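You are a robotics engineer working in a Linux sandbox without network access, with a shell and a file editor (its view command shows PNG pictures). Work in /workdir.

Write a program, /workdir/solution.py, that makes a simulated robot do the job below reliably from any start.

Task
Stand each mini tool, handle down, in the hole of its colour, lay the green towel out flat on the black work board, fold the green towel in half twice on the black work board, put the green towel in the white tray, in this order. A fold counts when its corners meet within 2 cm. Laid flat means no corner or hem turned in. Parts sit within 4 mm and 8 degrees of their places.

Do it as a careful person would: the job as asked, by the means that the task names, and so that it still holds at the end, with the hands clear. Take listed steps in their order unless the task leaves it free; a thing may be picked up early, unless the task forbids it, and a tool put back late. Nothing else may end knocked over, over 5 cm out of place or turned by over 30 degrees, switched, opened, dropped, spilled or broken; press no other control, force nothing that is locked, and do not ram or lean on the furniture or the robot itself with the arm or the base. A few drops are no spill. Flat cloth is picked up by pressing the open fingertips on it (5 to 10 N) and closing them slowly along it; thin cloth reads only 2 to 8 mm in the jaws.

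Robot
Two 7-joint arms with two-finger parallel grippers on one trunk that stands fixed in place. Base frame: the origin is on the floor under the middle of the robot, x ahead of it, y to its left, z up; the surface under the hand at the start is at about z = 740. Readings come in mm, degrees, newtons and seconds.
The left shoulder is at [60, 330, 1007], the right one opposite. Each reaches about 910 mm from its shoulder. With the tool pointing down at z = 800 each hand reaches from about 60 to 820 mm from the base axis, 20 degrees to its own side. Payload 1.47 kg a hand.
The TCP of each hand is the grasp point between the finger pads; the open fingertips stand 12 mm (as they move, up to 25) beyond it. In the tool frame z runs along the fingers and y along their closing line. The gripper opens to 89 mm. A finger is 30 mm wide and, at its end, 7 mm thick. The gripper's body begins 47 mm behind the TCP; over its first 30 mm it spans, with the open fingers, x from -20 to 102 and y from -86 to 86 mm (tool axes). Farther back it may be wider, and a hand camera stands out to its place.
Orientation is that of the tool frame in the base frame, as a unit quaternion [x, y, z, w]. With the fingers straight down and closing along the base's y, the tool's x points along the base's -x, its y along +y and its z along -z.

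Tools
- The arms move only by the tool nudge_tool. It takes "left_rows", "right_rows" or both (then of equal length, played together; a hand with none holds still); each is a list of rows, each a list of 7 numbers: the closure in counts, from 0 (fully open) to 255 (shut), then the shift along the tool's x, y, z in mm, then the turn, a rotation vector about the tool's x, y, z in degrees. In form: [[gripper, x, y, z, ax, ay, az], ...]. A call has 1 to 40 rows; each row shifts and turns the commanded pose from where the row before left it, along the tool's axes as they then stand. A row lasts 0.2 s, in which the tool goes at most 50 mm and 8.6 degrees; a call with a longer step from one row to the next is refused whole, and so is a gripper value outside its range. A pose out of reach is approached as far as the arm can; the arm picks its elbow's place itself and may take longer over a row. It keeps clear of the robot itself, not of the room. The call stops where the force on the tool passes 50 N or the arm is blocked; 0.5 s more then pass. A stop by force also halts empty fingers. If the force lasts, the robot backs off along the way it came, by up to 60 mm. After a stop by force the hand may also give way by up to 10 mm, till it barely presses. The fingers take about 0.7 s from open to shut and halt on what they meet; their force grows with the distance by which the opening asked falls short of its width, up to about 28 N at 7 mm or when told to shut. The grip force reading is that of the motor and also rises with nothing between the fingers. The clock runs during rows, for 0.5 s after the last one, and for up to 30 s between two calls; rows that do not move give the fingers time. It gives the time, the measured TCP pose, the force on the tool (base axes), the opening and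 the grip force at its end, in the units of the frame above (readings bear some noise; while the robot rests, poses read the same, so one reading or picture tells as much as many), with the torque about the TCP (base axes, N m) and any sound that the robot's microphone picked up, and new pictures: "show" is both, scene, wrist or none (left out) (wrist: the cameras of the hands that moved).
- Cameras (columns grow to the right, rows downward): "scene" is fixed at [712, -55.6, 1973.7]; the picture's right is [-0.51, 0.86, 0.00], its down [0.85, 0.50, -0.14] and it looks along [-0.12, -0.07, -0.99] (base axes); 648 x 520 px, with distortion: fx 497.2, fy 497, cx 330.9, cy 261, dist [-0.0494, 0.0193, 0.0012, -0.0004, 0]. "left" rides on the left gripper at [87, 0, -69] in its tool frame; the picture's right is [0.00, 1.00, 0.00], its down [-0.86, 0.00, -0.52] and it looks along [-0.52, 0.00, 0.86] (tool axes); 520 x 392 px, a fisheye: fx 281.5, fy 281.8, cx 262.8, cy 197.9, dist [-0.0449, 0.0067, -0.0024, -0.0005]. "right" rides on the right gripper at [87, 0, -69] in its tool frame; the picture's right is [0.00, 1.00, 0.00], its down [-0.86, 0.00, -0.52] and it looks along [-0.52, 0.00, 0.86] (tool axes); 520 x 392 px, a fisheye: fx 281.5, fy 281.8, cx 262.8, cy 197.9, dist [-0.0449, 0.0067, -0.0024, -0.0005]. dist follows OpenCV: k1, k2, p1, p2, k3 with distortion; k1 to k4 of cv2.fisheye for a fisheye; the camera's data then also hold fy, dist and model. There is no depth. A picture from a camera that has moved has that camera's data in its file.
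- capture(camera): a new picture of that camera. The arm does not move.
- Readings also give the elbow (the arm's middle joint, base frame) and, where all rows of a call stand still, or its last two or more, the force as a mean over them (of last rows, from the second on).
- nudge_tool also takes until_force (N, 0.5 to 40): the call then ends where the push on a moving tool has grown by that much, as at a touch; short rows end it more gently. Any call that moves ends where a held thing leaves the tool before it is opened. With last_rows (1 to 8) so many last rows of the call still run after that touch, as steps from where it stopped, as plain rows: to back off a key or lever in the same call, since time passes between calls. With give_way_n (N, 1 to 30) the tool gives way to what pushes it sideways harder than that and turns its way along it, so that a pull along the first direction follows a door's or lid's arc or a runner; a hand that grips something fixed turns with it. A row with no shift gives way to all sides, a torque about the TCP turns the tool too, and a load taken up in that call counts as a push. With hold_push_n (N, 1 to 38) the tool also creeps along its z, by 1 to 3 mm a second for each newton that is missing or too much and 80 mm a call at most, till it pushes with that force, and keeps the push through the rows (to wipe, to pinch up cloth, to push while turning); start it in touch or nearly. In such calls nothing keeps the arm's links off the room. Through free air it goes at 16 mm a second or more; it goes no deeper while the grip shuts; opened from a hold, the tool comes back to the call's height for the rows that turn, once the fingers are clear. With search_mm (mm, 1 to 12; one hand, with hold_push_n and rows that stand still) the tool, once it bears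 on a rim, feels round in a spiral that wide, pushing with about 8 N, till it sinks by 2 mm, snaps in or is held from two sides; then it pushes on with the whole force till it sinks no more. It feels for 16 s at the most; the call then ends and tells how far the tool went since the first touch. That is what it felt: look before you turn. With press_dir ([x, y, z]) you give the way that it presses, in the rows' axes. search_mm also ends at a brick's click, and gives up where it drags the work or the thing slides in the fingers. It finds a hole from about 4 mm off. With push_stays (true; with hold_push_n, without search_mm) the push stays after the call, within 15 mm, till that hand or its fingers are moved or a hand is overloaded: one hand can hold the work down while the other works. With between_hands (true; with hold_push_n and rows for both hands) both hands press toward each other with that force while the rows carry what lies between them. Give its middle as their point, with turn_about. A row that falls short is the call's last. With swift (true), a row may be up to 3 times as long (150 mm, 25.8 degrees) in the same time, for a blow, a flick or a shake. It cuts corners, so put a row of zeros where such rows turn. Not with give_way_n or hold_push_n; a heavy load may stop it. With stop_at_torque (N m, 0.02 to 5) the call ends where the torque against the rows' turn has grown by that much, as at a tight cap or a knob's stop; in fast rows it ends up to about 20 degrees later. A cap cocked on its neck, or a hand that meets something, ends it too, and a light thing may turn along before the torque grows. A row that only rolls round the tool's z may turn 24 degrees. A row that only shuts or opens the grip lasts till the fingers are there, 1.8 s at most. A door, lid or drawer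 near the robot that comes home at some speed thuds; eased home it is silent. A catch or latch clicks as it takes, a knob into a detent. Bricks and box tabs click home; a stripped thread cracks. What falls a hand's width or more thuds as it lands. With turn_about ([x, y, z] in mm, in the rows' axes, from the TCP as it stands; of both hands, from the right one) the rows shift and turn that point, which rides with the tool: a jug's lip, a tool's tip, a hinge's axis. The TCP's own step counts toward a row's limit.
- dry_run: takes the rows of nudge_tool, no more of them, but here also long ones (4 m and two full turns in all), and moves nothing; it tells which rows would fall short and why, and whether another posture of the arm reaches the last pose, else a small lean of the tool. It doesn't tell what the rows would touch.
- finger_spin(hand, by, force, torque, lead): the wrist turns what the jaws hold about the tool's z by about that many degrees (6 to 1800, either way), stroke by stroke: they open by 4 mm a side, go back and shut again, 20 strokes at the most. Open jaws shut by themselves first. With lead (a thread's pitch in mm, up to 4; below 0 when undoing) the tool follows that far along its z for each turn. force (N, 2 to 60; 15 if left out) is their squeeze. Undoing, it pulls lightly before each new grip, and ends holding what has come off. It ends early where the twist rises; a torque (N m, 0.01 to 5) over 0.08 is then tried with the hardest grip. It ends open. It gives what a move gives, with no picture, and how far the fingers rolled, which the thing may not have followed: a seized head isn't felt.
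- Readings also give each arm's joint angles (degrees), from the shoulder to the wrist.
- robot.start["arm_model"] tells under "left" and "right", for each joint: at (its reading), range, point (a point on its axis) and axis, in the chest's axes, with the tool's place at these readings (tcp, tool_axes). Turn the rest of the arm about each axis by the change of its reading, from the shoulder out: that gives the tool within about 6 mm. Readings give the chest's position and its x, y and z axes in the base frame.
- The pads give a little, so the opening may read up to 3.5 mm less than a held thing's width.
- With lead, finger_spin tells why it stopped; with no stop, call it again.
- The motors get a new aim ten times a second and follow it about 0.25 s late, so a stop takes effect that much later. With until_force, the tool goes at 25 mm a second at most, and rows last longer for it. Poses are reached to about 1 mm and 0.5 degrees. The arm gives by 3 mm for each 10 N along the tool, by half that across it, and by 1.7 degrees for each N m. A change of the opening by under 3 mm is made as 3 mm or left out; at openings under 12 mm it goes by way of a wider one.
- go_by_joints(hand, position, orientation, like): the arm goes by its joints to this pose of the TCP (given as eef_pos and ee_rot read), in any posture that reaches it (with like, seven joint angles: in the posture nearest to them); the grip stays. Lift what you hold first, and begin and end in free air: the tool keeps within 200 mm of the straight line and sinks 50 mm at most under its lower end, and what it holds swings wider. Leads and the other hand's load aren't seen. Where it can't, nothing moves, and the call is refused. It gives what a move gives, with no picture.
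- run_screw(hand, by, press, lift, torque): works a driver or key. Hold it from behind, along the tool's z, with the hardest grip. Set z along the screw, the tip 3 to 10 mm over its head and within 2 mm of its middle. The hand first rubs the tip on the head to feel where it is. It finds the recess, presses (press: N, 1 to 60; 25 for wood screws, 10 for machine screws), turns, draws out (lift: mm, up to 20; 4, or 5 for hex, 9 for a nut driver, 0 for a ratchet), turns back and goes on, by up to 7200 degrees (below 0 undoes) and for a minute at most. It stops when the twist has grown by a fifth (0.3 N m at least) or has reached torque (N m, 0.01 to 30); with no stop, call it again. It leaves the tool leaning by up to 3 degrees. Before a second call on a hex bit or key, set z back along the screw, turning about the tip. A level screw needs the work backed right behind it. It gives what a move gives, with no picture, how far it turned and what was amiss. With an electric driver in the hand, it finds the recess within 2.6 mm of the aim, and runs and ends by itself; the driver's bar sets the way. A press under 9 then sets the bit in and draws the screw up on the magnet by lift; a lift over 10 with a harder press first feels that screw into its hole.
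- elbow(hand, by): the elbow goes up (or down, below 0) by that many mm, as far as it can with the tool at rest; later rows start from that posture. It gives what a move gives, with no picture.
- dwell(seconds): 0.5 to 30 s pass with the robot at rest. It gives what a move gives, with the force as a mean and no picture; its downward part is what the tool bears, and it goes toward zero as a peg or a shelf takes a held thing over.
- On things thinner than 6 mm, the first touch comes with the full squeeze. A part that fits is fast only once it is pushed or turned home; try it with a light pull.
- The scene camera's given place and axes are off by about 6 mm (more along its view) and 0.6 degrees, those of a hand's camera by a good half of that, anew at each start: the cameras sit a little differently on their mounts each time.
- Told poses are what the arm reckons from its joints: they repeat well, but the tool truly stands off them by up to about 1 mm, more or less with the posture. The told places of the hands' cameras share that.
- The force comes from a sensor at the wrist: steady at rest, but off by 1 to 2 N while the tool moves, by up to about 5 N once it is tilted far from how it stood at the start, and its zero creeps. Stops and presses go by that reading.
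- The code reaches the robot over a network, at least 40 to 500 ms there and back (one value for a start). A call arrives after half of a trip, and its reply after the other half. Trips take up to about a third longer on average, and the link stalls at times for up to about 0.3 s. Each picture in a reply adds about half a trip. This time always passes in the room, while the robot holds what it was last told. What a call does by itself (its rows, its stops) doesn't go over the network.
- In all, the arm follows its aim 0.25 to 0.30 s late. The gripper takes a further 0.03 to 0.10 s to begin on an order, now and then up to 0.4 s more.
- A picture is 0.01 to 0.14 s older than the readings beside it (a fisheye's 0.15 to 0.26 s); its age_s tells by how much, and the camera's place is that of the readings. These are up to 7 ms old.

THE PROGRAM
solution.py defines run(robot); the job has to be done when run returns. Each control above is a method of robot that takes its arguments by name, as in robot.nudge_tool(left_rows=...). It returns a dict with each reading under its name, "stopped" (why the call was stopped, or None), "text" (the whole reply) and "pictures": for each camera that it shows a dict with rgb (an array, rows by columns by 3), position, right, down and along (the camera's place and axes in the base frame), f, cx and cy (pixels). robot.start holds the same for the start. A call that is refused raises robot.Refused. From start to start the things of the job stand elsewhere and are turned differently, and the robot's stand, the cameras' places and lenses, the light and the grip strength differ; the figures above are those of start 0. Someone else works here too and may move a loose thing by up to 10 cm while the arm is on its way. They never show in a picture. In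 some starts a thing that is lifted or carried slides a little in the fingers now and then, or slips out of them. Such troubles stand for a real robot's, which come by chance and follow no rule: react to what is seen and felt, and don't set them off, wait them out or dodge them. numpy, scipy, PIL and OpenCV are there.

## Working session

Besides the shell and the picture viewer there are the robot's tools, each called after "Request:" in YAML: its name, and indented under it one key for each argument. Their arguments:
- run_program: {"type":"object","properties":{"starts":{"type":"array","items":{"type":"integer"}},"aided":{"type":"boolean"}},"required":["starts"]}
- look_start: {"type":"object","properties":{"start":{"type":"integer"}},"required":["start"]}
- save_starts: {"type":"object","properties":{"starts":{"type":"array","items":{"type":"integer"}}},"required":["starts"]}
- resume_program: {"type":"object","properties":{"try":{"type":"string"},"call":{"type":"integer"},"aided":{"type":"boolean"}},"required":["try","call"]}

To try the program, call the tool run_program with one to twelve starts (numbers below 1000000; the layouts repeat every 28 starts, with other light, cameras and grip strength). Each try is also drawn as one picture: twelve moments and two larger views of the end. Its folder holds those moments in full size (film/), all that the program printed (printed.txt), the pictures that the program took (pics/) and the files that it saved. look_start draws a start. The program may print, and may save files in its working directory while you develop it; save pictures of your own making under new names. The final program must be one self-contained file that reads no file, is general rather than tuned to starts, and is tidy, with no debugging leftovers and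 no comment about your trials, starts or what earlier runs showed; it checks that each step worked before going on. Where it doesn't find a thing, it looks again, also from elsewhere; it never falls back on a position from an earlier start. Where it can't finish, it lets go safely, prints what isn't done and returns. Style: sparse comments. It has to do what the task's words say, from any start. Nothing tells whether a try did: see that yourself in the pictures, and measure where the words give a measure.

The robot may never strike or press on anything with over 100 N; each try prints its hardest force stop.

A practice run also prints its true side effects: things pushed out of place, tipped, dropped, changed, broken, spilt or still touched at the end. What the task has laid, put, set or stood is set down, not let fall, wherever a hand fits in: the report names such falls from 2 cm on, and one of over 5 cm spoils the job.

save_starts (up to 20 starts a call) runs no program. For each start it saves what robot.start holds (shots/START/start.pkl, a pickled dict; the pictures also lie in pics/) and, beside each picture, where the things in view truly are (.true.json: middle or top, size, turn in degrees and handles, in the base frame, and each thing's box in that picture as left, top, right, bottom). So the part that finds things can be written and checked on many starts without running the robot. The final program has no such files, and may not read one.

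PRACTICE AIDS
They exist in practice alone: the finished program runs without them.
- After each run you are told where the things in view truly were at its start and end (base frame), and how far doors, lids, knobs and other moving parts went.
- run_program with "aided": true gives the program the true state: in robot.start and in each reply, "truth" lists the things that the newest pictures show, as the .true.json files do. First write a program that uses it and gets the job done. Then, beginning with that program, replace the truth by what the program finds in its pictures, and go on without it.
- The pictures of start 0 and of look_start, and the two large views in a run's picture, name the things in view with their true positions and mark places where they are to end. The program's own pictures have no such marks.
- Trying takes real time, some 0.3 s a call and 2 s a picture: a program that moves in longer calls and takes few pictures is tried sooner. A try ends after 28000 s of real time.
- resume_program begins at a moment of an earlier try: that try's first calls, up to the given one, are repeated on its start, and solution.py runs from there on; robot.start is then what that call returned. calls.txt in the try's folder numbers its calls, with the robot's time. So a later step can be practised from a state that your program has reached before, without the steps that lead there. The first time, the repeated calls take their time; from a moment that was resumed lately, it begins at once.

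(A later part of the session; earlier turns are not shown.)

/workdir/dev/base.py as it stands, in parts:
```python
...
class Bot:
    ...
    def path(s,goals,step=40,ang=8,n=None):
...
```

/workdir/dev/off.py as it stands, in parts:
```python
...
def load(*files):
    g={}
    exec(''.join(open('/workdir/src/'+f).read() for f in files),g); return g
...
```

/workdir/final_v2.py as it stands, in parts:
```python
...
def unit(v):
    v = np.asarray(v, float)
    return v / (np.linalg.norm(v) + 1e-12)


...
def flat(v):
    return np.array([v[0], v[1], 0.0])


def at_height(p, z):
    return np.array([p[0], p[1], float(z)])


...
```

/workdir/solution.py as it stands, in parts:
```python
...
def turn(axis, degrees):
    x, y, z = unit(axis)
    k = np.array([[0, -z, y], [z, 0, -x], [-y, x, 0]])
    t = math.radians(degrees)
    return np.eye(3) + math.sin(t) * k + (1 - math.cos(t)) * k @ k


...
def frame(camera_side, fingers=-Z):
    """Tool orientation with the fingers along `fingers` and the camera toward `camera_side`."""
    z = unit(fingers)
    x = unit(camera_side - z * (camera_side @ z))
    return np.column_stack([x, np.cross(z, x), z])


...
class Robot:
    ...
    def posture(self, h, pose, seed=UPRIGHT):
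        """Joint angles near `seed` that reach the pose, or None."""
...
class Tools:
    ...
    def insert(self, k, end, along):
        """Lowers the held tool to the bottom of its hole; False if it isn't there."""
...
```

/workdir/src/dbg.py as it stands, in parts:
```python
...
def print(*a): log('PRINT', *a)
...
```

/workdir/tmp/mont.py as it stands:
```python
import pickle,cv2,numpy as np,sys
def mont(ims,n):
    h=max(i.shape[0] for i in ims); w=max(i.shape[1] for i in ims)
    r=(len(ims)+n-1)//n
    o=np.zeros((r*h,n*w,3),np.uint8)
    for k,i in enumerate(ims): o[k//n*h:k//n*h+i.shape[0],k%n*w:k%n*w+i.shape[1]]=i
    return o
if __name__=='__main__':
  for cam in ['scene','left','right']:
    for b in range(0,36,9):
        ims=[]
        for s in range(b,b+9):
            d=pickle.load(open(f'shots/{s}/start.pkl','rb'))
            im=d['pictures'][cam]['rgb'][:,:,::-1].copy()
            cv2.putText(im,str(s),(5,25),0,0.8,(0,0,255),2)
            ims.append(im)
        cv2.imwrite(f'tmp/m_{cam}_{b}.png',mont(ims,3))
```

```bash
cd /workdir; cat src/core.py; cat src/main.py
```

```text
import copy
import itertools
import math

import cv2
import numpy as np
from scipy.optimize import least_squares
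from scipy.spatial.transform import Rotation

X, Y, Z = np.eye(3)
HANDS = ("left", "right")
FULL_OPEN = 88.7
CAMERA, CAMERA_TILT = np.array([87.0, 0, -69]), 31
UPRIGHT = (0, 10, 0, 90, 0, 80)
CRUISE = 990
ELBOW_BEND = 44  # a straighter elbow can tip over to its other side


class Trouble(Exception):
    pass


def unit(v):
    v = np.asarray(v, float)
    return v / (np.linalg.norm(v) + 1e-12)


def norm(v):
    return float(np.linalg.norm(v))


def flat(v):
    return np.array([v[0], v[1], 0.0])


def at_height(p, z):
    return np.array([p[0], p[1], float(z)])


def heading(v):
    return math.degrees(math.atan2(v[1], v[0]))


def turn(axis, degrees):
    x, y, z = unit(axis)
    k = np.array([[0, -z, y], [z, 0, -x], [-y, x, 0]])
    t = math.radians(degrees)
    return np.eye(3) + math.sin(t) * k + (1 - math.cos(t)) * k @ k


def rotvec(R):
    return Rotation.from_matrix(R).as_rotvec()


def frame(camera_side, fingers=-Z):
    """Tool orientation with the fingers along `fingers` and the camera toward `camera_side`."""
    z = unit(fingers)
    x = unit(camera_side - z * (camera_side @ z))
    return np.column_stack([x, np.cross(z, x), z])


def finger_reach(width):
    return float(np.interp(width, [0, 12, 26, 37, 54, 72.5, 88.8], [24.8, 25.3, 25.2, 24.3, 22.3, 18.6, 12.3]))


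def between(a, b, step, degrees):
    return max(1, math.ceil(norm(b[0] - a[0]) / step), math.ceil(math.degrees(norm(rotvec(a[1].T @ b[1]))) / degrees))


def blend(a, b, n):
    w = rotvec(a[1].T @ b[1])
    return [(a[0] + (b[0] - a[0]) * k / n, a[1] @ Rotation.from_rotvec(w * k / n).as_matrix()) for k in range(1, n + 1)]


class Camera:
    def __init__(self, picture, opening=None):
        self.opening = opening
        self.rgb = np.ascontiguousarray(picture["rgb"], dtype=np.uint8)
        self.pos = np.array(picture["position"], float)
        axes = np.array([picture["right"], picture["down"], picture["along"]], float).T
        self.R = Rotation.from_matrix(axes).as_matrix()
        self.f = np.array([picture["f"], picture.get("fy", picture["f"])], float)
        self.c = np.array([picture["cx"], picture["cy"]], float)
        self.k = np.array(picture.get("dist", np.zeros(5)), float)
        self.fisheye = picture.get("model") == "fisheye"

    def corrected(self, error):
        """This camera shifted (mm) and turned (degrees) along its own axes."""
        other = copy.copy(self)
        other.pos = self.pos + self.R @ error[:3]
        other.R = self.R @ Rotation.from_rotvec(error[3:], degrees=True).as_matrix()
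        return other

    def project(self, points):
        points = np.asarray(points, float)
        q = (points.reshape(-1, 3) - self.pos) @ self.R
        k = self.k
        if self.fisheye:
            r = np.hypot(q[:, 0], q[:, 1]) + 1e-9
            t = np.minimum(np.arctan2(r, q[:, 2]), 1.5)
            t2 = t * t
            uv = q[:, :2] * (t * (1 + t2 * (k[0] + t2 * (k[1] + t2 * (k[2] + t2 * k[3])))) / r)[:, None]
        else:
            x, y = np.clip(q[:, :2] / np.maximum(q[:, 2:], 1), -2, 2).T
            r = x * x + y * y
            g = 1 + r * (k[0] + r * (k[1] + r * k[4]))
            uv = np.column_stack([x * g + 2 * k[2] * x * y + k[3] * (r + 2 * x * x),
                                  y * g + k[2] * (r + 2 * y * y) + 2 * k[3] * x * y])
        return (uv * self.f + self.c).reshape(points.shape[:-1] + (2,))

    def rays(self, pixels):
        K = np.array([[self.f[0], 0, self.c[0]], [0, self.f[1], self.c[1]], [0, 0, 1]])
        undo = cv2.fisheye.undistortPoints if self.fisheye else cv2.undistortPoints
        xy = undo(np.asarray(pixels, float).reshape(-1, 1, 2), K, self.k).reshape(-1, 2)
        d = np.column_stack([xy, np.ones(len(xy))]) @ self.R.T
        return d / np.linalg.norm(d, axis=1, keepdims=True)

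    def on_level(self, pixels, z):
        d = self.rays(pixels)
        return self.pos + d * ((z - self.pos[2]) / np.minimum(d[:, 2], -1e-3))[:, None]

    def sees(self, points):
        """Whether the points fall in the picture and clear of the camera's own gripper."""
        uv = self.project(points)
        inside = ((uv > 2) & (uv < np.array(self.rgb.shape[1::-1]) - 3)).all(-1)
        if self.opening is None:
            return inside
        across, down = np.moveaxis((uv - self.c) / self.f, -1, 0)
        gap = (abs(across) < self.opening / 290 - 0.03) & (down < 0.5)
        tips = 0.14 + np.clip(1.3 * abs(abs(across) - 0.45) - 0.05, 0, 0.25) if self.opening > 80 else 0.08
        return inside & (np.hypot(across, down) < 0.97) & (gap | (down < tips))

    def sample(self, points, image=None):
        uv = self.project(points).astype(np.float32)
        return cv2.remap(self.rgb if image is None else image, uv[..., 0], uv[..., 1], cv2.INTER_LINEAR)


class Grid:
    """Points of a level patch: rows run along `u`, columns to its left."""

    def __init__(self, centre, half_u, half_v, step, u=X):
        self.u, self.v, self.step = unit(flat(u)), unit(np.cross(Z, u)), step
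        self.origin = np.asarray(centre, float) - self.u * half_u - self.v * half_v
        rows, cols = np.mgrid[:int(2 * half_u / step) + 1, :int(2 * half_v / step) + 1]
        self.points = self.point(np.stack([cols, rows], -1))

    def point(self, cell):
        cell = np.asarray(cell, float) * self.step
        return self.origin + cell[..., 1:] * self.u + cell[..., :1] * self.v


class Arm:
    def __init__(self, start, hand):
        m = start["arm_model"][hand]
        chest, axes = np.array(start["chest position"], float), np.array(start["chest axes"], float)
        self.home, self.limits = np.array(m["at"], float), np.array(m["range"], float) + [5, -5]
        self.limits[3, 0] = ELBOW_BEND
        self.points = np.array(m["point"]) @ axes + chest
        self.axes = np.array([unit(a) for a in np.array(m["axis"]) @ axes])
        self.tcp = np.array(m["tcp"]) @ axes + chest
        self.R = Rotation.from_matrix((np.array(m["tool_axes"]) @ axes).T).as_matrix()
        self.shoulder = self.points[0]

    def forward(self, q):
        R, t = np.eye(3), np.zeros(3)
        points, axes = np.zeros((7, 3)), np.zeros((7, 3))
        for i in range(7):
            points[i], axes[i] = R @ self.points[i] + t, R @ self.axes[i]
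            S = turn(axes[i], q[i] - self.home[i])
            R, t = S @ R, S @ (t - points[i]) + points[i]
        return R @ self.tcp + t, R @ self.R, points, axes

    def solve(self, q, p, R, rounds=12):
        q = np.array(q, float)
        for _ in range(rounds):
            p0, R0, points, axes = self.forward(q)
            error = np.r_[p - p0, 200 * rotvec(R @ R0.T)]
            if norm(error) < 0.5:
                break
            J = np.r_[np.cross(axes, p0 - points).T, 200 * axes.T]
            for _ in range(3):
                d = np.degrees(J.T @ np.linalg.solve(J @ J.T + 100 * np.eye(6), error))
                stuck = ((q + d < self.limits[:, 0]) & (d < 0)) | ((q + d > self.limits[:, 1]) & (d > 0))
                if not stuck.any():
                    break
                J[:, stuck] = 0
            q = np.clip(q + d * min(1, 15 / (abs(d).max() + 1e-9)), self.limits[:, 0], self.limits[:, 1])
        return q, norm(error)

    def follow(self, q, poses):
        """Joint angles along straight moves through `poses`, and the largest miss."""
        trace, miss, last = [np.array(q, float)], 0.0, self.forward(q)[:2]
        for pose in poses:
            for p, R in blend(last, pose, between(last, pose, 40, 10)):
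                q, error = self.solve(trace[-1], p, R)
                trace.append(q)
                miss = max(miss, error)
            last = pose
        return np.array(trace), miss


class Robot:
    def __init__(self, robot):
        self.api, self.state, self.pictures = robot, robot.start, {}
        self.arms = {h: Arm(robot.start, h) for h in HANDS}
        self.asked = {h: self.width(h) for h in HANDS}
        self.mount_error = {name: np.zeros(6) for name in (*HANDS, "scene")}
        self.note(robot.start)

    def note(self, reply):
        if "left_eef_pos" in reply:
            self.state = reply
        for name, picture in (reply.get("pictures") or {}).items():
            cam = Camera(picture, self.width(name) if name in HANDS else None)
            self.pictures[name] = cam.corrected(self.mount_error[name])
        return reply

    def pose(self, h):
        return np.array(self.state[h + "_eef_pos"], float), Rotation.from_quat(self.state[h + "_ee_rot"]).as_matrix()

    def joints(self, h):
        return np.array(self.state[h + "_joint angles"], float)

    def width(self, h):
        return float(self.state[h + "_gripper_width"])

    def force(self, h):
        return np.array(self.state[h + "_contact_force"], float)

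    def look(self, camera):
        self.note(self.api.capture(camera=camera))
        return self.pictures[camera]

    @staticmethod
    def row(width, shift=(0, 0, 0), spin=(0, 0, 0)):
        return [float(np.clip(255 * (1 - width / FULL_OPEN), 0, 255)), *map(float, shift), *map(float, spin)]

    def play(self, rows, show="none", **options):
        try:
            return self.note(self.api.nudge_tool(**{h + "_rows": r for h, r in rows.items()}, show=show, **options))
        except self.api.Refused as refusal:
            raise Trouble(f"a move was refused: {refusal}")

    def go(self, goals, step=45, degrees=8, width=None, look=False, **options):
        """Straight moves through each hand's poses; returns why it stopped early, or None."""
        self.asked.update(width or {})
        last = {h: self.pose(h) for h in goals}
        path = {h: [] for h in goals}
        for poses in zip(*goals.values()):
            n = max(between(last[h], pose, step, degrees) for h, pose in zip(goals, poses))
            for h, pose in zip(goals, poses):
                path[h] += blend(last[h], pose, n)
                last[h] = pose
        if look:
            path = {h: poses + poses[-1:] * 3 for h, poses in path.items()}
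        total = len(next(iter(path.values())))
        for first in range(0, total, 40):
            rows = {}
            for h in goals:
                poses = [self.pose(h)] + path[h][first:first + 40]
                rows[h] = [self.row(self.asked[h], R.T @ (q - p), np.degrees(rotvec(R.T @ S)))
                           for (p, R), (q, S) in zip(poses, poses[1:])]
            reply = self.play(rows, "wrist" if look and first + 40 >= total else "none", **options)
            if reply["stopped"]:
                return reply["stopped"]
            if any(norm(self.pose(h)[0] - path[h][:first + 40][-1][0]) > 12 for h in goals):
                return "fell short"
        return None

    def move(self, goals, **options):
        why = self.go(goals, **options)
        if why:
            raise Trouble("a move ended early: " + why)

    def shift(self, shifts, n=1, width=None, rest=0, show="none", **options):
        """Shifts from the commanded pose in `n` rows, easing the grip to `width` on the way."""
        rows = {}
        for h, shift in shifts.items():
            begin, end = self.asked[h], self.asked[h] if width is None else width
            step = self.pose(h)[1].T @ shift / n
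            rows[h] = [self.row(begin + (end - begin) * (k + 1) / n, step) for k in range(n)] + [self.row(end)] * rest
            self.asked[h] = end
        return self.play(rows, show, **options)

    def posture(self, h, pose, seed=UPRIGHT):
        """Joint angles near `seed` that reach the pose, or None."""
        arm, found = self.arms[h], []
        for roll in (-120, 0, 120):
            trace, miss = arm.follow([*seed, roll], [pose])
            if miss < 1:
                found.append(trace[-1])
        return min(found, key=lambda q: abs(q[2] - seed[2]) + abs(q[4] - seed[4]) + abs(q[6]), default=None)

    def fly(self, h, pose, seed=UPRIGHT, width=None, look=True):
        """Goes to a pose high above the work, by the joints if a straight move would end in a poor posture."""
        q = self.posture(h, pose, seed)
        if q is None:
            raise Trouble("a pose is out of reach")
        trace, miss = self.arms[h].follow(self.joints(h), [pose])
        if miss > 1 or abs(trace[-1] - q).max() > 35:
            p, R = self.pose(h)
            if p[2] < CRUISE:
                self.go({h: [(at_height(p, CRUISE), R)]})
            try:
                self.note(self.api.go_by_joints(hand=h, position=[float(c) for c in pose[0]], like=[float(a) for a in q],
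                                                orientation=Rotation.from_matrix(pose[1]).as_quat().tolist()))
            except self.api.Refused:
                print("No way by the joints; going straight.")
        self.move({h: [pose]}, width=width and {h: width}, look=look)
        return self.pictures.get(h)

    def viewpoint(self, h, target, height, side, above_centre=15):
        """A pose that shows `target` from as nearly overhead as the arm allows, the camera toward `side`."""
        back = unit(flat(self.arms[h].shoulder - target))
        for distance in range(0, 500, 30):
            eye = target + Z * height + back * distance
            R = frame(side, target - eye) @ turn(Y, CAMERA_TILT - above_centre)
            if self.posture(h, (eye - R @ CAMERA - back * 15, R)) is not None:
                return eye - R @ CAMERA, R
        raise Trouble("a place is out of sight")


def prepare(tools, towel):
    """Surveys the block, and frees the towel first if the block stands on it."""
    for _ in range(3):
        tools.survey()
        if not towel.free():
            break
    else:
        tools.survey()
    park(tools.bot, "right")


def run(robot):
    bot = Robot(robot)
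    tools = Tools(bot)
    towel = Towel(bot, tools)
    steps = [("find the tool block", lambda: attempt(lambda: prepare(tools, towel), 4, towel.let_go)),
             ("stand the tools in their holes", tools.run),
             ("lay the towel out on the board", lambda: attempt(towel.lay_out, 3, towel.let_go)),
             ("fold the towel twice", towel.fold),
             ("put the towel in the tray", towel.put_away)]
    try:
        while steps:
            steps[0][1]()
            print("Done:", steps.pop(0)[0])
    except Trouble as trouble:
        print(f"Stopped because {trouble}. Not done: " + "; ".join(name for name, _ in steps))
    for finish in (towel.let_go, lambda: park(bot, "right"), lambda: park(bot, "left")):
        try:
            finish()
        except Trouble as trouble:
            print("Could not clear the hands:", trouble)
```

```bash
cd /workdir; ls runs/054_start352; cat runs/054_start352/printed.txt; tail -60 runs/054_start352/calls.txt | cut -c1-200; ls runs/054_start352/pics | tail -30; cat src/see_tools.py
```

```text
calls.txt
film
film.png
pics
printed.txt
solution.py
Done: find the tool block
Trying again: the grasp missed
Left for later: a tool is out of reach
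Trying again: a tool is out of reach
Left for later: a tool is out of reach
Trying again: a tool is out of reach
Left for later: a tool is out of reach
Stopped because not all tools stand in their holes. Not done: stand the tools in their holes; lay the towel out on the board; fold the towel twice; put the towel in the tray
26 73.8 s nudge_tool
27 78.6 s nudge_tool
28 82.5 s nudge_tool
29 84.2 s nudge_tool
30 89.5 s nudge_tool
31 91.2 s nudge_tool
32 93.6 s nudge_tool
33 97.5 s nudge_tool
34 99.2 s nudge_tool
35 104.2 s nudge_tool
36 106.3 s nudge_tool
37 108.3 s nudge_tool
38 110.8 s nudge_tool
39 114.0 s nudge_tool
40 115.4 s nudge_tool
41 120.0 s nudge_tool
42 123.9 s nudge_tool
43 125.7 s nudge_tool
44 128.3 s nudge_tool
45 131.9 s nudge_tool
46 133.4 s nudge_tool
47 135.7 s nudge_tool
48 142.7 s nudge_tool
49 144.1 s nudge_tool
50 148.9 s nudge_tool
51 152.8 s nudge_tool
52 154.8 s nudge_tool
53 159.9 s nudge_tool
54 161.4 s nudge_tool
55 163.7 s nudge_tool
56 167.5 s nudge_tool
57 169.0 s nudge_tool
58 173.6 s nudge_tool
59 177.5 s nudge_tool
60 180.1 s nudge_tool
61 185.2 s nudge_tool
62 187.4 s nudge_tool
63 189.7 s nudge_tool
64 193.5 s nudge_tool
65 195.0 s nudge_tool
66 199.6 s nudge_tool
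67 203.5 s nudge_tool
68 205.3 s nudge_tool
69 210.4 s nudge_tool
70 211.8 s nudge_tool
71 214.1 s nudge_tool
72 217.9 s nudge_tool
73 219.3 s nudge_tool
74 223.9 s nudge_tool
75 227.8 s nudge_tool
76 229.6 s nudge_tool
77 234.7 s nudge_tool
78 236.2 s nudge_tool
79 238.4 s nudge_tool
80 239.6 s nudge_tool
81 240.4 s nudge_tool
82 243.1 s go_by_joints
83 244.5 s nudge_tool
84 246.0 s nudge_tool
85 247.6 s nudge_tool
079_left.json
079_left.png
081_left.json
081_left.png
083_left.json
083_left.png
088_left.json
088_left.png
089_left.json
089_left.png
092_left.json
092_left.png
093_left.json
093_left.png
098_left.json
098_left.png
099_left.json
099_left.png
102_left.json
102_left.png
103_left.json
103_left.png
108_left.json
108_left.png
113_left.json
113_left.png
114_right.json
114_right.png
115_left.json
115_left.png


BOARD = 749.0
BLOCK_TOP, BLOCK_HALF = BOARD + 40, np.array([134.0, 38.0])
HOLES = np.array([[-112 + 32 * k, 16 if k % 2 else -16, 0] for k in range(8)], float)
HOLE_DEPTH, RING_RADIUS = 32, 14.5
HANDLE_LENGTH, HANDLE_RADIUS = 80, 7


def tint(rgb):
    rgb = np.asarray(rgb, np.float32) + 2
    return rgb / rgb.sum(-1, keepdims=True)


def tint_gap(rgb, colour, pale):
    """Distance in tint to `colour`, which sheen may bleach and shade may deepen."""
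    seen, wanted = tint(rgb) - 1 / 3, tint(colour) - 1 / 3
    strength = np.clip(seen @ wanted / (wanted @ wanted + 1e-9), pale, 1.6)
    return np.linalg.norm(seen - strength[..., None] * wanted, axis=-1)


def peaks(score, size, count):
    rows, cols = np.nonzero(score == cv2.dilate(score, np.ones((size, size), np.uint8)))
    order = np.argsort(-score[rows, cols])[:count]
    return np.column_stack([cols, rows])[order]


def trace_ring(cam, centre):
    """The ring's exact centre, the share of its rim that is seen, and its colour."""
    angles, radii = np.arange(36) * math.pi / 18, np.arange(11, 18.1, 0.25)
    out = np.column_stack([np.cos(angles), np.sin(angles), 0 * angles])
    for _ in range(3):
        rays = cam.sample(centre + out[:, None] * radii[:, None]).astype(np.float32)
        edge = np.linalg.norm(np.gradient(cv2.GaussianBlur(rays, (7, 1), 0), axis=1), axis=-1)
        miss = radii[edge.argmax(1)] - RING_RADIUS
        shift = np.zeros(3)
        for tolerance in (3, 1.5, 1):
            good = (abs(miss - out @ shift) < tolerance) & (edge.max(1) > 1)
            shift = np.linalg.solve(out[good].T @ out[good] + 0.2 * np.eye(3), out[good].T @ miss[good])
        centre = centre + shift
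    return centre, good.mean(), np.median(rays[good, 3], axis=0) if good.any() else np.zeros(3)


def ring_colour(cam, centre):
    out = np.array([turn(Z, angle) @ X for angle in range(0, 360, 10)])
    return np.median(cam.sample(centre + out[:, None] * 11.75).reshape(-1, 3).astype(np.float32), axis=0)


def find_rings(cam, around, half):
    grid = Grid(at_height(around, BLOCK_TOP), half, half, 1.5)
    image = np.sqrt(cam.sample(grid.points).astype(np.float32))
    gx, gy = cv2.Sobel(image, -1, 1, 0), cv2.Sobel(image, -1, 0, 1)
    xx, yy, xy = (gx * gx).sum(-1), (gy * gy).sum(-1), (gx * gy).sum(-1)
    y, x = np.mgrid[-12:13, -12:13] * grid.step
    r, angle = np.hypot(x, y), np.arctan2(y, x)
    rims = np.exp(-(r - RING_RADIUS) ** 2 / 2) + np.exp(-(r - 8.5) ** 2 / 2)
    score = (cv2.filter2D((xx - yy) / (xx + yy + 20), -1, rims * np.cos(2 * angle))
             + cv2.filter2D(2 * xy / (xx + yy + 20), -1, rims * np.sin(2 * angle)))
    rings = [trace_ring(cam, grid.point(cell)) for cell in peaks(score, 13, 16)]
    return [(centre, colour) for centre, share, colour in rings if share > 0.6]


def fit_pose(model, seen):
    a, b = model - model.mean(0), seen - seen.mean(0)
    R = turn(Z, math.degrees(math.atan2(np.cross(a, b)[:, 2].sum(), (a * b).sum())))
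    return seen.mean(0) - R @ model.mean(0), R


class Block:
    def __init__(self, centre, R, rings):
        self.centre, self.R, self.rings = centre, R, rings
        self.holes = centre + HOLES @ R.T

    def clearance(self, point):
        return float((abs((point - self.centre) @ self.R)[:2] - BLOCK_HALF).max())


def find_block(cam, around, half, colours=None):
    """The block that fits most rings; with `colours`, only rings of the hole's colour count."""
    rings = find_rings(cam, around, half)
    if len(rings) < 3:
        return None
    centres = np.array([centre for centre, _ in rings])
    fits = np.ones((8, len(rings)), bool)
    if colours is not None:
        gaps = np.array([tint_gap([colour for _, colour in rings], c, 0.4) for c in colours])
        fits = gaps < gaps.min(0) + 0.03
    best = {}
    for i, j in itertools.combinations(range(len(rings)), 2):
        apart = norm(centres[i] - centres[j])
        for k, m in itertools.permutations(range(8), 2):
            if fits[k, i] and fits[m, j] and abs(norm(HOLES[k] - HOLES[m]) - apart) < 2 + apart / 30:
                centre, R = fit_pose(HOLES[[k, m]], centres[[i, j]])
                if colours is not None or R[0, 0] > 0:
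                    near = np.linalg.norm((centre + HOLES @ R.T)[:, None] - centres, axis=-1) < 5
                    best = max(best, dict(zip(*np.nonzero(near & fits))), key=len)
    if len(best) < (7 if colours is None else 3):
        return None
    return Block(*fit_pose(HOLES[list(best)], centres[list(best.values())]), {k: rings[i] for k, i in best.items()})


def calibrate(views):
    """Mount errors that make all (hand, camera, block) views agree, and the block they then show."""
    marks = [(HANDS.index(h), cam, HOLES[list(block.rings)], cam.project([c for c, _ in block.rings.values()]))
             for h, cam, block in views]
    spread = np.tile([3, 3, 3, 0.4, 0.4, 0.4], 2)

    def misses(x):
        centre, R = x[12:15], turn(Z, x[15])
        seen = [cam.corrected(x[6 * k:6 * k + 6]).on_level(pixels, centre[2]) - centre - holes @ R.T
                for k, cam, holes, pixels in marks]
        return np.r_[np.concatenate(seen)[:, :2].ravel(), x[:12] / spread, centre[2] - BLOCK_TOP]

    first = views[0][2]
    x = least_squares(misses, np.r_[np.zeros(12), first.centre, heading(first.R[:, 0])], loss="soft_l1").x
    return dict(zip(HANDS, (x[:6], x[6:12]))), Block(at_height(x[12:14], BLOCK_TOP), turn(Z, x[15]), first.rings)


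def handle_likeness(image, colours, k, slack):
    gaps = np.array([tint_gap(image, c, 0.95) for c in colours])
    light = image.astype(np.float32).max(-1)
    least = 0.5 if np.ptp(tint(colours[k])) < 0.1 else 0.25
    bright = np.clip((light / colours[k].max() - least) / 0.1 + 0.5, 0, 1)
    return (bright * np.clip(2 - gaps[k] / slack, 0, 1) * (gaps[k] < gaps.min(0) + 0.01)).astype(np.float32)


def find_handle(cam, colours, k, around, half, slack):
    """Middle of the lying handle of colour `k` and its direction toward the tool's head, or None."""
    grid = Grid(at_height(around, BOARD + HANDLE_RADIUS), half, half, 2)
    like, seen = handle_likeness(cam.sample(grid.points), colours, k, slack), cam.sees(grid.points)
    like, unknown = like * seen, np.maximum(like, ~seen)
    y, x = np.mgrid[-25:26, -25:26] * grid.step
    best = (0, None, None)
    for angle in np.radians(np.arange(0, 180, 7.5)):
        along, across = abs(y * math.cos(angle) + x * math.sin(angle)), abs(x * math.cos(angle) - y * math.sin(angle))
        bar, beside = (along < 40) & (across < 5.5), (along < 40) & (abs(across - 13) < 3)
        beyond = (abs(along - 47) < 3) & (across < 5.5)
        scores = (cv2.filter2D(like, -1, bar / bar.sum() - 0.4 * beyond / beyond.sum())
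                  - cv2.filter2D(unknown, -1, 1.5 * beside / beside.sum()))
        _, score, _, cell = cv2.minMaxLoc(scores)
        if score > best[0]:
            best = (score, grid.point(cell), grid.u * math.cos(angle) + grid.v * math.sin(angle))
    score, middle, axis = best
    if score < 0.45:
        return None
    for _ in range(3):
        patch = Grid(middle, 70, 11, 1, axis)
        like = handle_likeness(cam.sample(patch.points), colours, k, slack)
        full = np.clip(like.sum(1) / 12, 1e-3, 1)
        first = int(np.convolve(full, np.ones(HANDLE_LENGTH + 6), "valid").argmax())
        rows = np.arange(first, first + HANDLE_LENGTH + 6)
        sides = (like[rows] @ np.arange(23)) / (like[rows].sum(1) + 1e-6)
        centre = np.average(rows, weights=full[rows])
        slope, offset = np.polyfit(rows - centre, sides, 1, w=full[rows])
        middle, axis = patch.point([offset, centre]), unit(patch.u + slope * patch.v)
    if full[rows].sum() < 0.75 * HANDLE_LENGTH:
        return None
    points = Grid(middle, 66, 19, 1, axis).points
    image = np.sqrt(cam.sample(points).astype(np.float32))
    left, right = image[:, :3].mean(1, keepdims=True), image[:, -3:].mean(1, keepdims=True)
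    neck = (np.minimum(abs(image - left).sum(-1), abs(image - right).sum(-1)) * cam.sees(points))[:, 13:-13].max(1)
    return middle, axis if np.median(neck[-21:]) > np.median(neck[:21]) else -axis


def handle_in_place(cam, middle, axis):
    """Whether both ends of a gripped handle look like its middle."""
    def colour(offset):
        return np.median(cam.sample(Grid(middle + axis * offset + Z * 4, 2, 3, 1, axis).points).reshape(-1, 3), axis=0)

    inner = colour(0)
    return all(tint_gap(end, inner, 0.6) < 0.06 and end.max() > inner.max() / 2 for end in (colour(-30), colour(32)))
```

```bash
cd /workdir; cat dev/sheet.py; ls runs/054_start352/pics | grep png | tr '\n' ' '; python3 dev/sheet.py 054_start352 028-052 4 0.7
```

```text
import sys,glob,cv2,os
sys.path.insert(0,'/workdir/tmp')
from mont import mont
run=glob.glob('/workdir/runs/'+sys.argv[1]+'*')[0]
pats=sys.argv[2].split(',') if len(sys.argv)>2 else ['*']
fs=[]
for p in pats:
    if '-' in p:
        a,b=p.split('-'); fs+=[f for f in sorted(glob.glob(run+'/pics/*.png')) if int(a)<=int(os.path.basename(f).split('_')[0])<=int(b)]
    else: fs+=sorted(glob.glob(run+'/pics/'+p+'*.png'))
ims=[]
sc=float(sys.argv[4]) if len(sys.argv)>4 else 1
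for f in fs:
    im=cv2.imread(f)
    if 'scene' in f: im=cv2.resize(im,(489,392),interpolation=cv2.INTER_AREA)
    im=cv2.resize(im,None,fx=sc,fy=sc,interpolation=cv2.INTER_AREA if sc<1 else cv2.INTER_CUBIC)
    cv2.putText(im,os.path.basename(f)[:-4],(5,20),0,.6,(0,0,255),2); ims.append(im)
cv2.imwrite('/workdir/tmp/s.png',mont(ims,int(sys.argv[3]) if len(sys.argv)>3 else 3))
000_left.png 000_right.png 000_scene.png 003_left.png 004_left.png 005_left.png 007_left.png 012_left.png 015_right.png 016_right.png 018_right.png 021_right.png 022_right.png 023_left.png 026_left.png 028_left.png 034_left.png 035_left.png 038_left.png 040_left.png 046_left.png 047_left.png 050_left.png 054_left.png 056_left.png 058_left.png 060_left.png 066_left.png 068_left.png 071_left.png 072_left.png 078_left.png 079_left.png 081_left.png 083_left.png 088_left.png 089_left.png 092_left.png 093_left.png 098_left.png 099_left.png 102_left.png 103_left.png 108_left.png 113_left.png 114_right.png 115_left.png 
```

View /workdir/tmp/s.png

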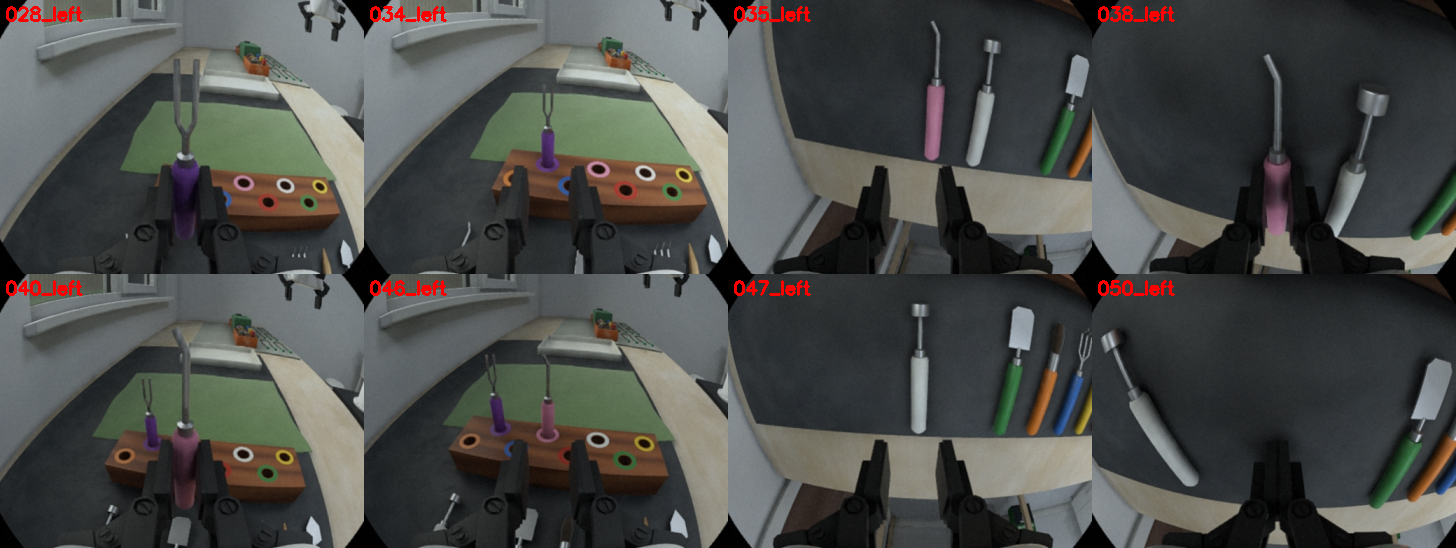

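View /workdir/runs/054_start352/film.png

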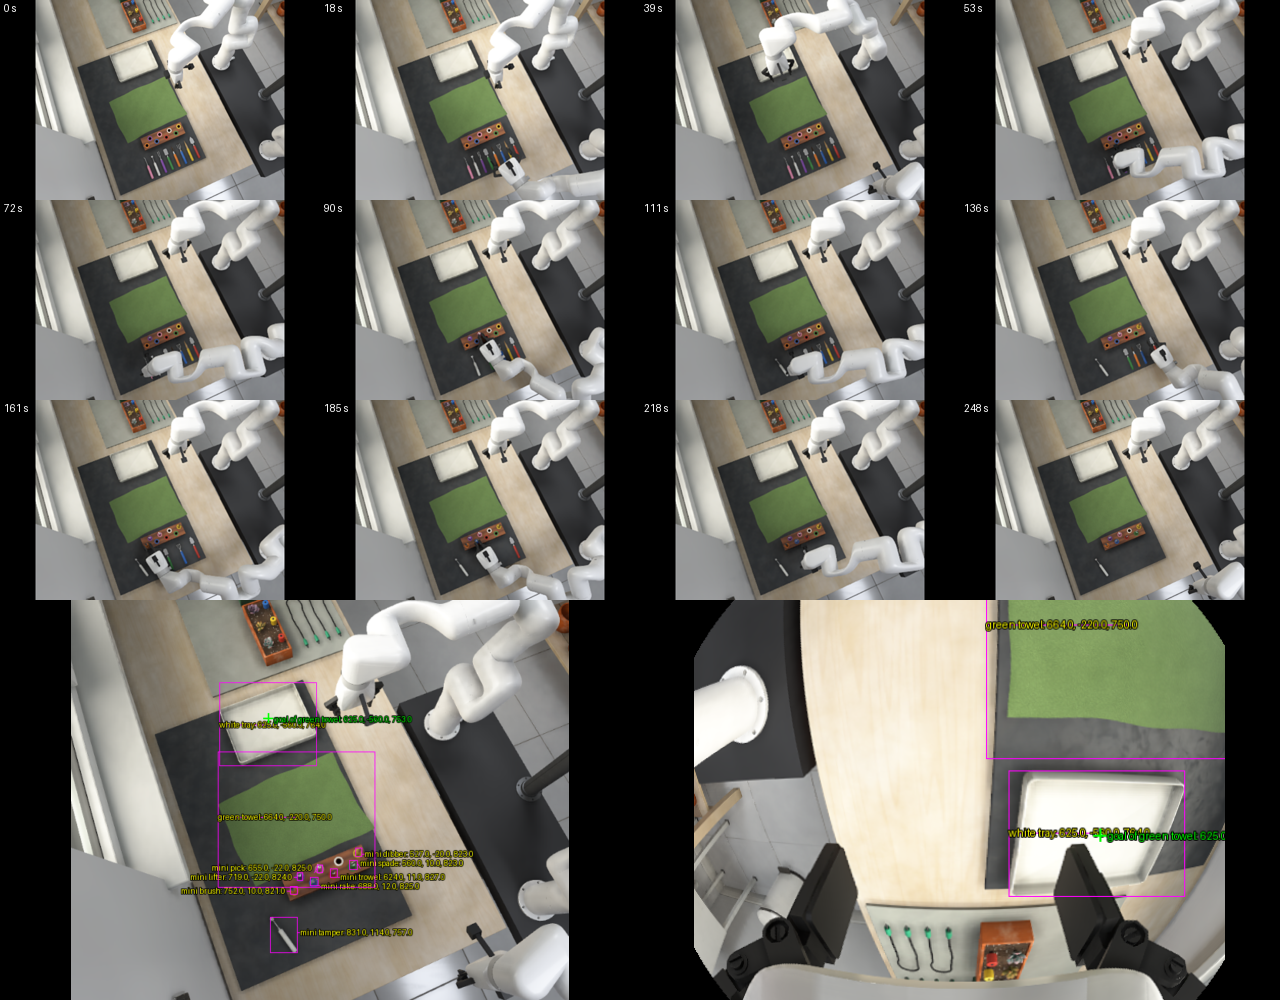

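```bash
cd /workdir; cat dev/off.py | head -40; ls shots | head -5; cat > dev/reach.py <<'E'
import sys,pickle,math,numpy as np
sys.path.insert(0,'/workdir')
import solution as S
from solution import *
st=pickle.load(open('/workdir/shots/0/start.pkl','rb'))
class A: start=st
bot=Robot(A)
arm=bot.arms['left']
print(arm.points.round(), arm.tcp.round(), arm.limits)
def far(y,yaw,lean,pitch,h=80):
    axis=turn(Z,yaw)@-Y
    for x in range(960,600,-10):
        spot=np.array([x,y,756.])
        outward=np.sign(np.cross(axis,-Z)@(spot-arm.shoulder))
        R=turn(axis,lean*outward)@frame(axis,axis*math.tan(math.radians(pitch))-Z)
        p=spot-R[:,2]*20
        if bot.posture('left',(p+Z*h,R)) is not None: return x
for y in (50,130,230,330,420):
    for yaw in (-40,0,40):
        print(y,yaw,[far(y,yaw,l,-3) for l in (0,8,16,24)],[far(y,yaw,8,p) for p in (-30,30)])
E
python3 dev/reach.py
```

```text
import sys,json,glob,pickle,time,os
import numpy as np, cv2
np.set_printoptions(precision=1,suppress=True,linewidth=170)
def load(*files):
    g={}
    exec(''.join(open('/workdir/src/'+f).read() for f in files),g); return g
def pic(path):
    path=path.replace('.png','')
    j=json.load(open(path+'.json')); j['rgb']=cv2.imread(path+'.png')[...,::-1].copy(); return j
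S=json.load(open('/workdir/src/S.json'))
0
1
10
11
12
[[  60.  330. 1007.]
 [  60.  330. 1007.]
 [  56.  476. 1261.]
 [ 104.  458. 1272.]
 [ 411.  290. 1257.]
 [ 411.  290. 1257.]
 [ 474.  246. 1160.]] [ 474.  246. 1010.] [[-170.  170.]
 [-111.  113.]
 [-170.  170.]
 [  44.  176.]
 [-170.  170.]
 [ -90.  173.]
 [-170.  170.]]
50 -40 [710, 750, 790, 820] [780, 690]
50 0 [700, 740, 770, 810] [660, 780]
50 40 [690, 710, 730, 740] [None, 840]
130 -40 [740, 780, 810, 840] [820, 700]
130 0 [730, 770, 800, 840] [720, 800]
130 40 [720, 740, 760, 780] [620, 860]
230 -40 [760, 800, 830, 850] [850, 700]
230 0 [750, 790, 830, 860] [760, 800]
230 40 [740, 770, 790, 820] [660, 870]
330 -40 [770, 800, 830, 850] [870, 690]
330 0 [760, 800, 840, 870] [790, 790]
330 40 [750, 780, 810, 830] [690, 870]
420 -40 [770, 790, 820, 840] [870, 670]
420 0 [760, 800, 830, 870] [800, 760]
420 40 [750, 780, 810, 840] [700, 850]
```

```bash
cd /workdir; cp src/tools.py src/tools_v3.py; cat src/x22.py; cat src/x23.py; cat src/dbg_tools.py; cat src/dbg.py; cat src/mk.sh; cat src/final.py; cat src/mkx.py; sed -n 1,27p runs/054_start352/calls.txt | tr '\n' ';'
```

```text
V = dict()
def run(robot):
    V.update(VARIANTS[START]); log(VARIANTS[START])
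    bot = Robot(robot); tools = Tools(bot); T = Towel(bot, tools); s = V['s']
    tools.block = Block(np.array([640., 93 + s, BLOCK_TOP]), np.eye(3), {})
    T.board_edge, T.tray = 445.0, (np.array([625., -460 + s, TRAY_RIM]), X)
    T.lane = min(T.block.holes[:, 1].min() - 217, T.tray[0][1] + 330)
    T.look(np.array([550., T.lane, BOARD]), 300)
    T.into_tray()

V = dict()
def run(robot):
    V.update(VARIANTS[START]); log(VARIANTS[START])
    bot = Robot(robot); tools = Tools(bot); T = Towel(bot, tools); s = V['s']
    bot.asked = dict.fromkeys(HANDS, 0)
    tools.block = Block(np.array([640., 93 + s, BLOCK_TOP]), np.eye(3), {})
    T.board_edge, T.tray = 445.0, (np.array([625., -460 + s, TRAY_RIM]), X)
    T.lane = min(T.block.holes[:, 1].min() - 217, T.tray[0][1] + 330)
    sh(bot, 'start'); bot.look('left'); bot.look('right'); T.hangs_even()
    spots = {h: (at_height(bot.pose(h)[0], BOARD + 2), bot.pose(h)[1]) for h in HANDS}
    bot.move({h: [tip_pose(tip + Z * 205 - X * 70, R)] for h, (tip, R) in spots.items()}, step=20, look=True); T.mark('high')
    span, paths = norm(spots["left"][0] - spots["right"][0]), {}
    for h in HANDS:
        end, R = np.array([T.board_edge + 210, T.lane - 5 + SIDES[h] * span / 2, BOARD + 1]), frame(-SIDES[h] * Y)
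        S = T.leaning(h, [end + X * 22 + Z * 90], R, X)
        paths[h] = [tip_pose(end - X * back + Z * up, S if back < 200 else R) for back, up in SWEEP]
    bot.move({h: path[:1] + path[:1] * 3 for h, path in paths.items()}, step=22, look=True); T.mark('back')
    bot.move({h: path[1:] + path[-1:] * 3 for h, path in paths.items()}, step=18, look=True)
    T.mark('laid')
    bot.shift(dict.fromkeys(HANDS, X * 8), 2, width=32)
    bot.move({h: [(bot.pose(h)[0] + shift, bot.pose(h)[1]) for shift in ([22, 0, 10], [14, 0, 60])] for h in HANDS}, step=18)
    T.clear_left()
    T.look(np.array([T.board_edge + 125, T.lane, BOARD]), 330)

NAMES = ['mini ' + n for n in 'dibber spade tamper trowel pick rake lifter brush'.split()]
def tt(k):
    t = TRUTH.get(NAMES[k]); return (np.array(t['centre']), t['tilt'], t['yaw']) if t else None
wrap(Tools, 'survey', lambda s, r: log('survey t', s.bot.state['t'], s.block.centre, '%.2f' % heading(s.block.R[:, 0]), 'true', TRUTH.get('tool block', {}).get('centre'), TRUTH.get('tool block', {}).get('yaw'), 'err', s.bot.mount_error['left'], s.bot.mount_error['right'], 'missing', [k for k in range(8) if not s.lying[k]]))
def _pk(s, r, k): s.held = r; log(' pick', k, 'end', r[0], 'w', s.bot.width('left'), 'q', s.bot.joints('left').round(), 'true', tt(k))
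wrap(Tools, 'pick', _pk)
def _tb(s, r, cam):
    b = find_block(cam, s.block.centre, 260, s.colours); msg = ''
    if TRUTH and getattr(s, 'held', None) and s.bot.width('left') < 20:
        p, R = s.bot.pose('left'); t = min((TRUTH[n] for n in NAMES if n in TRUTH), key=lambda t: norm(t['centre'] - p))
        msg = 'inhand err %s tilt %s' % (np.array(t['centre']) - (p + R @ (s.held[0] + s.held[1] * t['size'][2] / 2)), t['tilt'])
    log('   track', None if b is None else ((b.centre - s.block.centre)[:2], len(b.rings)), msg)
wrap(Tools, 'track_block', _tb)
wrap(Tools, 'stand', lambda s, r, k: log('   stood', k, 't', s.bot.state['t'], tt(k), 'real', int(time.time() - T0)))

Tools.mark = lambda s, tag: log('   ' + tag, s.bot.force('left'))
_hip = handle_in_place
def handle_in_place(cam, middle, axis):
    r = _hip(cam, middle, axis)
    c = [np.median(cam.sample(Grid(middle + axis * o + Z * 4, 2, 3, 1, axis).points).reshape(-1, 3), axis=0) for o in (-30, 0, 32)]
    log('   inplace', r, ['%.3f %.2f' % (tint_gap(e, c[1], 0.6), e.max() / c[1].max()) for e in c[::2]]); return r


import os, pickle, time, builtins
np.set_printoptions(precision=1, suppress=True, linewidth=170)
TRUTH = {}
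START = int(os.getcwd().split('start')[-1].split('_')[0]) if 'start' in os.getcwd() else -1
def log(*a):
    with open('log.txt', 'a') as f: builtins.print(*a, file=f)
_note = Robot.note
def _note2(self, reply):
    for t in reply.get("truth") or []:
        if "centre" in t:
            old = TRUTH.get(t["name"]); TRUTH[t["name"]] = t
            if old and any(w in t["name"] for w in ('mini', 'block', 'tray')) and "left_eef_pos" in reply:
                d = np.array(t["centre"]) - old["centre"]
                if norm(d) > 4 and abs(d[2]) < 10 and t["centre"][2] < 775: log('   MOVED', t["name"], d, 't', reply['t'], 'hand', np.array(reply["left_eef_pos"]) - t["centre"])
    if reply.get("stopped") and 'changed by as' not in reply["stopped"]: log("   stopped:", reply["stopped"][:90])
    for l in reply.get("text", "").split("\n"):
        if any(w in l for w in ("out of reach", "sound", "heard", "clear of", "thud")): log("   TEXT t", reply.get("t"), l[:170])
    return _note(self, reply)
Robot.note = _note2
def tc():
    return np.array(TRUTH["green towel"]["own_corners"], float) if "green towel" in TRUTH else np.zeros((4, 3))
def ptc(bot, tag):
    log(tag, "t", bot.state["t"], "true", tc().astype(int).tolist())
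def sh(bot, tag, hands=HANDS):
    log(tag, " | ".join("%s p%s F%s w%.1f g%.0f" % (h[0], bot.pose(h)[0], bot.force(h), bot.width(h), bot.state[h + "_grasp_force"]) for h in hands))
def dump(name, obj):
    pickle.dump(obj, open(name + ".pkl", "wb"))

def print(*a): log('PRINT', *a)
def wrap(cls, name, after=None, before=None):
    f = getattr(cls, name)
    def g(self, *a, **k):
        if before: before(self, *a, **k)
        r = f(self, *a, **k)
        if after: after(self, r, *a, **k)
        return r
    setattr(cls, name, g)
T0 = time.time()

_go = Robot.go
def _go2(s, goals, **k):
    why = _go(s, goals, **k)
    if why == 'fell short': log('SHORT', {h: (g[-1][0], s.pose(h)[0], s.joints(h)) for h, g in goals.items()}, s.state['text'][:400])
    return why
Robot.go = _go2
cd /workdir/src; python3 mkx.py v.json core.py dbg.py see_tools.py tools.py dbg_tools.py see_towel.py towel.py dbg_towel.py main.py x21.py
import re,ast
src=''.join(open('/workdir/src/'+f).read() for f in 'core.py see_tools.py tools.py see_towel.py towel.py main.py'.split())
src=re.sub(r'    def mark\(self, tag\):\n        pass\n\n','',src)
src=re.sub(r'^ *self\.mark\(.*\n','',src,flags=re.M)
assert 'mark(' not in src and "V[" not in src
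ast.parse(src)
open('/workdir/solution.py','w').write(src); print(len(src.splitlines()),'lines; longest',max(map(len,src.splitlines())))
import sys,json
V={int(k):v for k,v in json.load(open(sys.argv[1])).items()}
S=json.load(open('/workdir/src/S.json'))
for k in V: V[k]['s']=S[str(k%28)]
src=''.join(open('/workdir/src/'+f).read() for f in sys.argv[2:])
src+=f'''
VARIANTS={V}
_run=run
def run(robot):
    try: _run(robot)
    except Exception:
        import traceback; log(traceback.format_exc()[-700:]); print('CRASH')
'''
open('/workdir/solution.py','w').write(src); compile(src,'s','exec'); print('built',list(V))
1 5.3 s go_by_joints;2 6.8 s nudge_tool;3 8.9 s nudge_tool;4 12.8 s nudge_tool;5 16.6 s nudge_tool;6 17.6 s nudge_tool;7 18.5 s nudge_tool;8 20.9 s go_by_joints;9 22.3 s nudge_tool;10 24.9 s go_by_joints;11 26.4 s nudge_tool;12 30.2 s nudge_tool;13 34.0 s nudge_tool;14 39.0 s go_by_joints;15 40.5 s nudge_tool;16 43.2 s nudge_tool;17 46.6 s nudge_tool;18 48.2 s nudge_tool;19 53.0 s nudge_tool;20 56.9 s nudge_tool;21 58.6 s nudge_tool;22 63.8 s nudge_tool;23 65.2 s nudge_tool;24 67.5 s nudge_tool;25 71.7 s nudge_tool;26 73.8 s nudge_tool;27 78.6 s nudge_tool;
```

```bash
cd /workdir; cat > dev/reach2.py <<'E'
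import sys,pickle,math,numpy as np, itertools, collections
sys.path.insert(0,'/workdir')
from final_v2 import *
st=pickle.load(open('/workdir/shots/0/start.pkl','rb'))
class A: start=st
bot=Robot(A)
arm=bot.arms['left']
def lean_needed(spot,axis):
    outward=np.sign(np.cross(axis,-Z)@(spot-arm.shoulder))
    for lean in range(0,26,2):
        R=turn(axis,lean*outward)@frame(axis,axis*-.05-Z)
        if bot.posture('left',(spot-R[:,2]*24+Z*80,R)) is not None: return lean
    return 99
def fetch(spot,axis):
    outward=unit(flat(spot-arm.shoulder))
    for sg in (1,-1):
      line=axis*sg; way=np.sign(np.cross(line,outward)[2])
      for twist,slant in itertools.product(range(0,60,10),(30,45)):
        R=frame(turn(Z,twist*way)@line)@turn(Y,slant)
        p=at_height(spot,750)-R@[-15,0,25]
        if bot.posture('left',(p+Z*30,R)) is not None: return sg,twist,slant
print((frame(X)@turn(Y,30)).round(2))
for y in (60,130,330,400):
  for x in (800,830,860,890):
    print(y,x,[(lean_needed(np.array([x,y,756.]),turn(Z,yaw)@-Y),fetch(np.array([x,y,756.]),turn(Z,yaw)@-Y)) for yaw in (-30,0,30)],flush=True)
E
timeout 550 python3 dev/reach2.py
```

```text
[[ 0.87  0.    0.5 ]
 [ 0.   -1.    0.  ]
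 [ 0.5   0.   -0.87]]
60 800 [(18, (1, 50, 45)), (20, (1, 20, 45)), (99, (1, 0, 30))]
60 830 [(24, (-1, 40, 45)), (99, (1, 30, 45)), (99, (1, 0, 45))]
60 860 [(99, (-1, 50, 45)), (99, (1, 40, 45)), (99, (1, 10, 45))]
60 890 [(99, None), (99, None), (99, None)]
130 800 [(14, (1, 40, 45)), (14, (1, 10, 45)), (22, (1, 0, 30))]
130 830 [(20, (1, 50, 45)), (22, (1, 20, 45)), (99, (1, 0, 45))]
130 860 [(99, (-1, 30, 45)), (99, (1, 40, 45)), (99, (1, 10, 45))]
130 890 [(99, (-1, 50, 45)), (99, (1, 50, 45)), (99, (1, 20, 45))]
330 800 [(8, (1, 50, 30)), (8, (1, 20, 30)), (10, (1, 0, 30))]
330 830 [(14, (-1, 0, 45)), (14, (1, 30, 45)), (18, (1, 0, 45))]
330 860 [(22, (-1, 10, 45)), (22, (1, 40, 45)), (99, (1, 10, 45))]
330 890 [(99, (-1, 20, 45)), (99, (1, 50, 45)), (99, (1, 20, 45))]
400 800 [(8, (-1, 0, 30)), (8, (1, 30, 30)), (10, (1, 0, 30))]
400 830 [(16, (-1, 0, 30)), (14, (1, 40, 30)), (18, (1, 10, 30))]
400 860 [(24, (-1, 10, 45)), (22, (1, 50, 45)), (99, (1, 20, 45))]
400 890 [(99, (-1, 20, 45)), (99, (-1, 50, 45)), (99, (1, 30, 45))]
```

```bash
cd /workdir; grep -H "MOVED" runs/*/log.txt | grep -v "tube end" | python3 -c "
import sys,re
for l in sys.stdin:
    m=re.match(r'runs/(\S+)/log.txt:\s+MOVED (.*?) \[(.*?)\] t (\S+) hand \[(.*?)\]',l)
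    if not m: continue
    d=[float(x) for x in m[3].split()]
    if (d[0]**2+d[1]**2)**.5>12: print(m[1],m[2],m[3],m[4],'|',m[5])
" | head -70; for r in 346 349; do cat runs/054_start$r/printed.txt | head -3; done
```

```text
038_start185 mini tamper 65. -6.  1. 97.1 | -64.3   7.9  45.5
Done: find the tool block
Trying again: a tool didn't go into its hole
Done: stand the tools in their holes
Done: find the tool block
Done: stand the tools in their holes
Done: lay the towel out on the board
```

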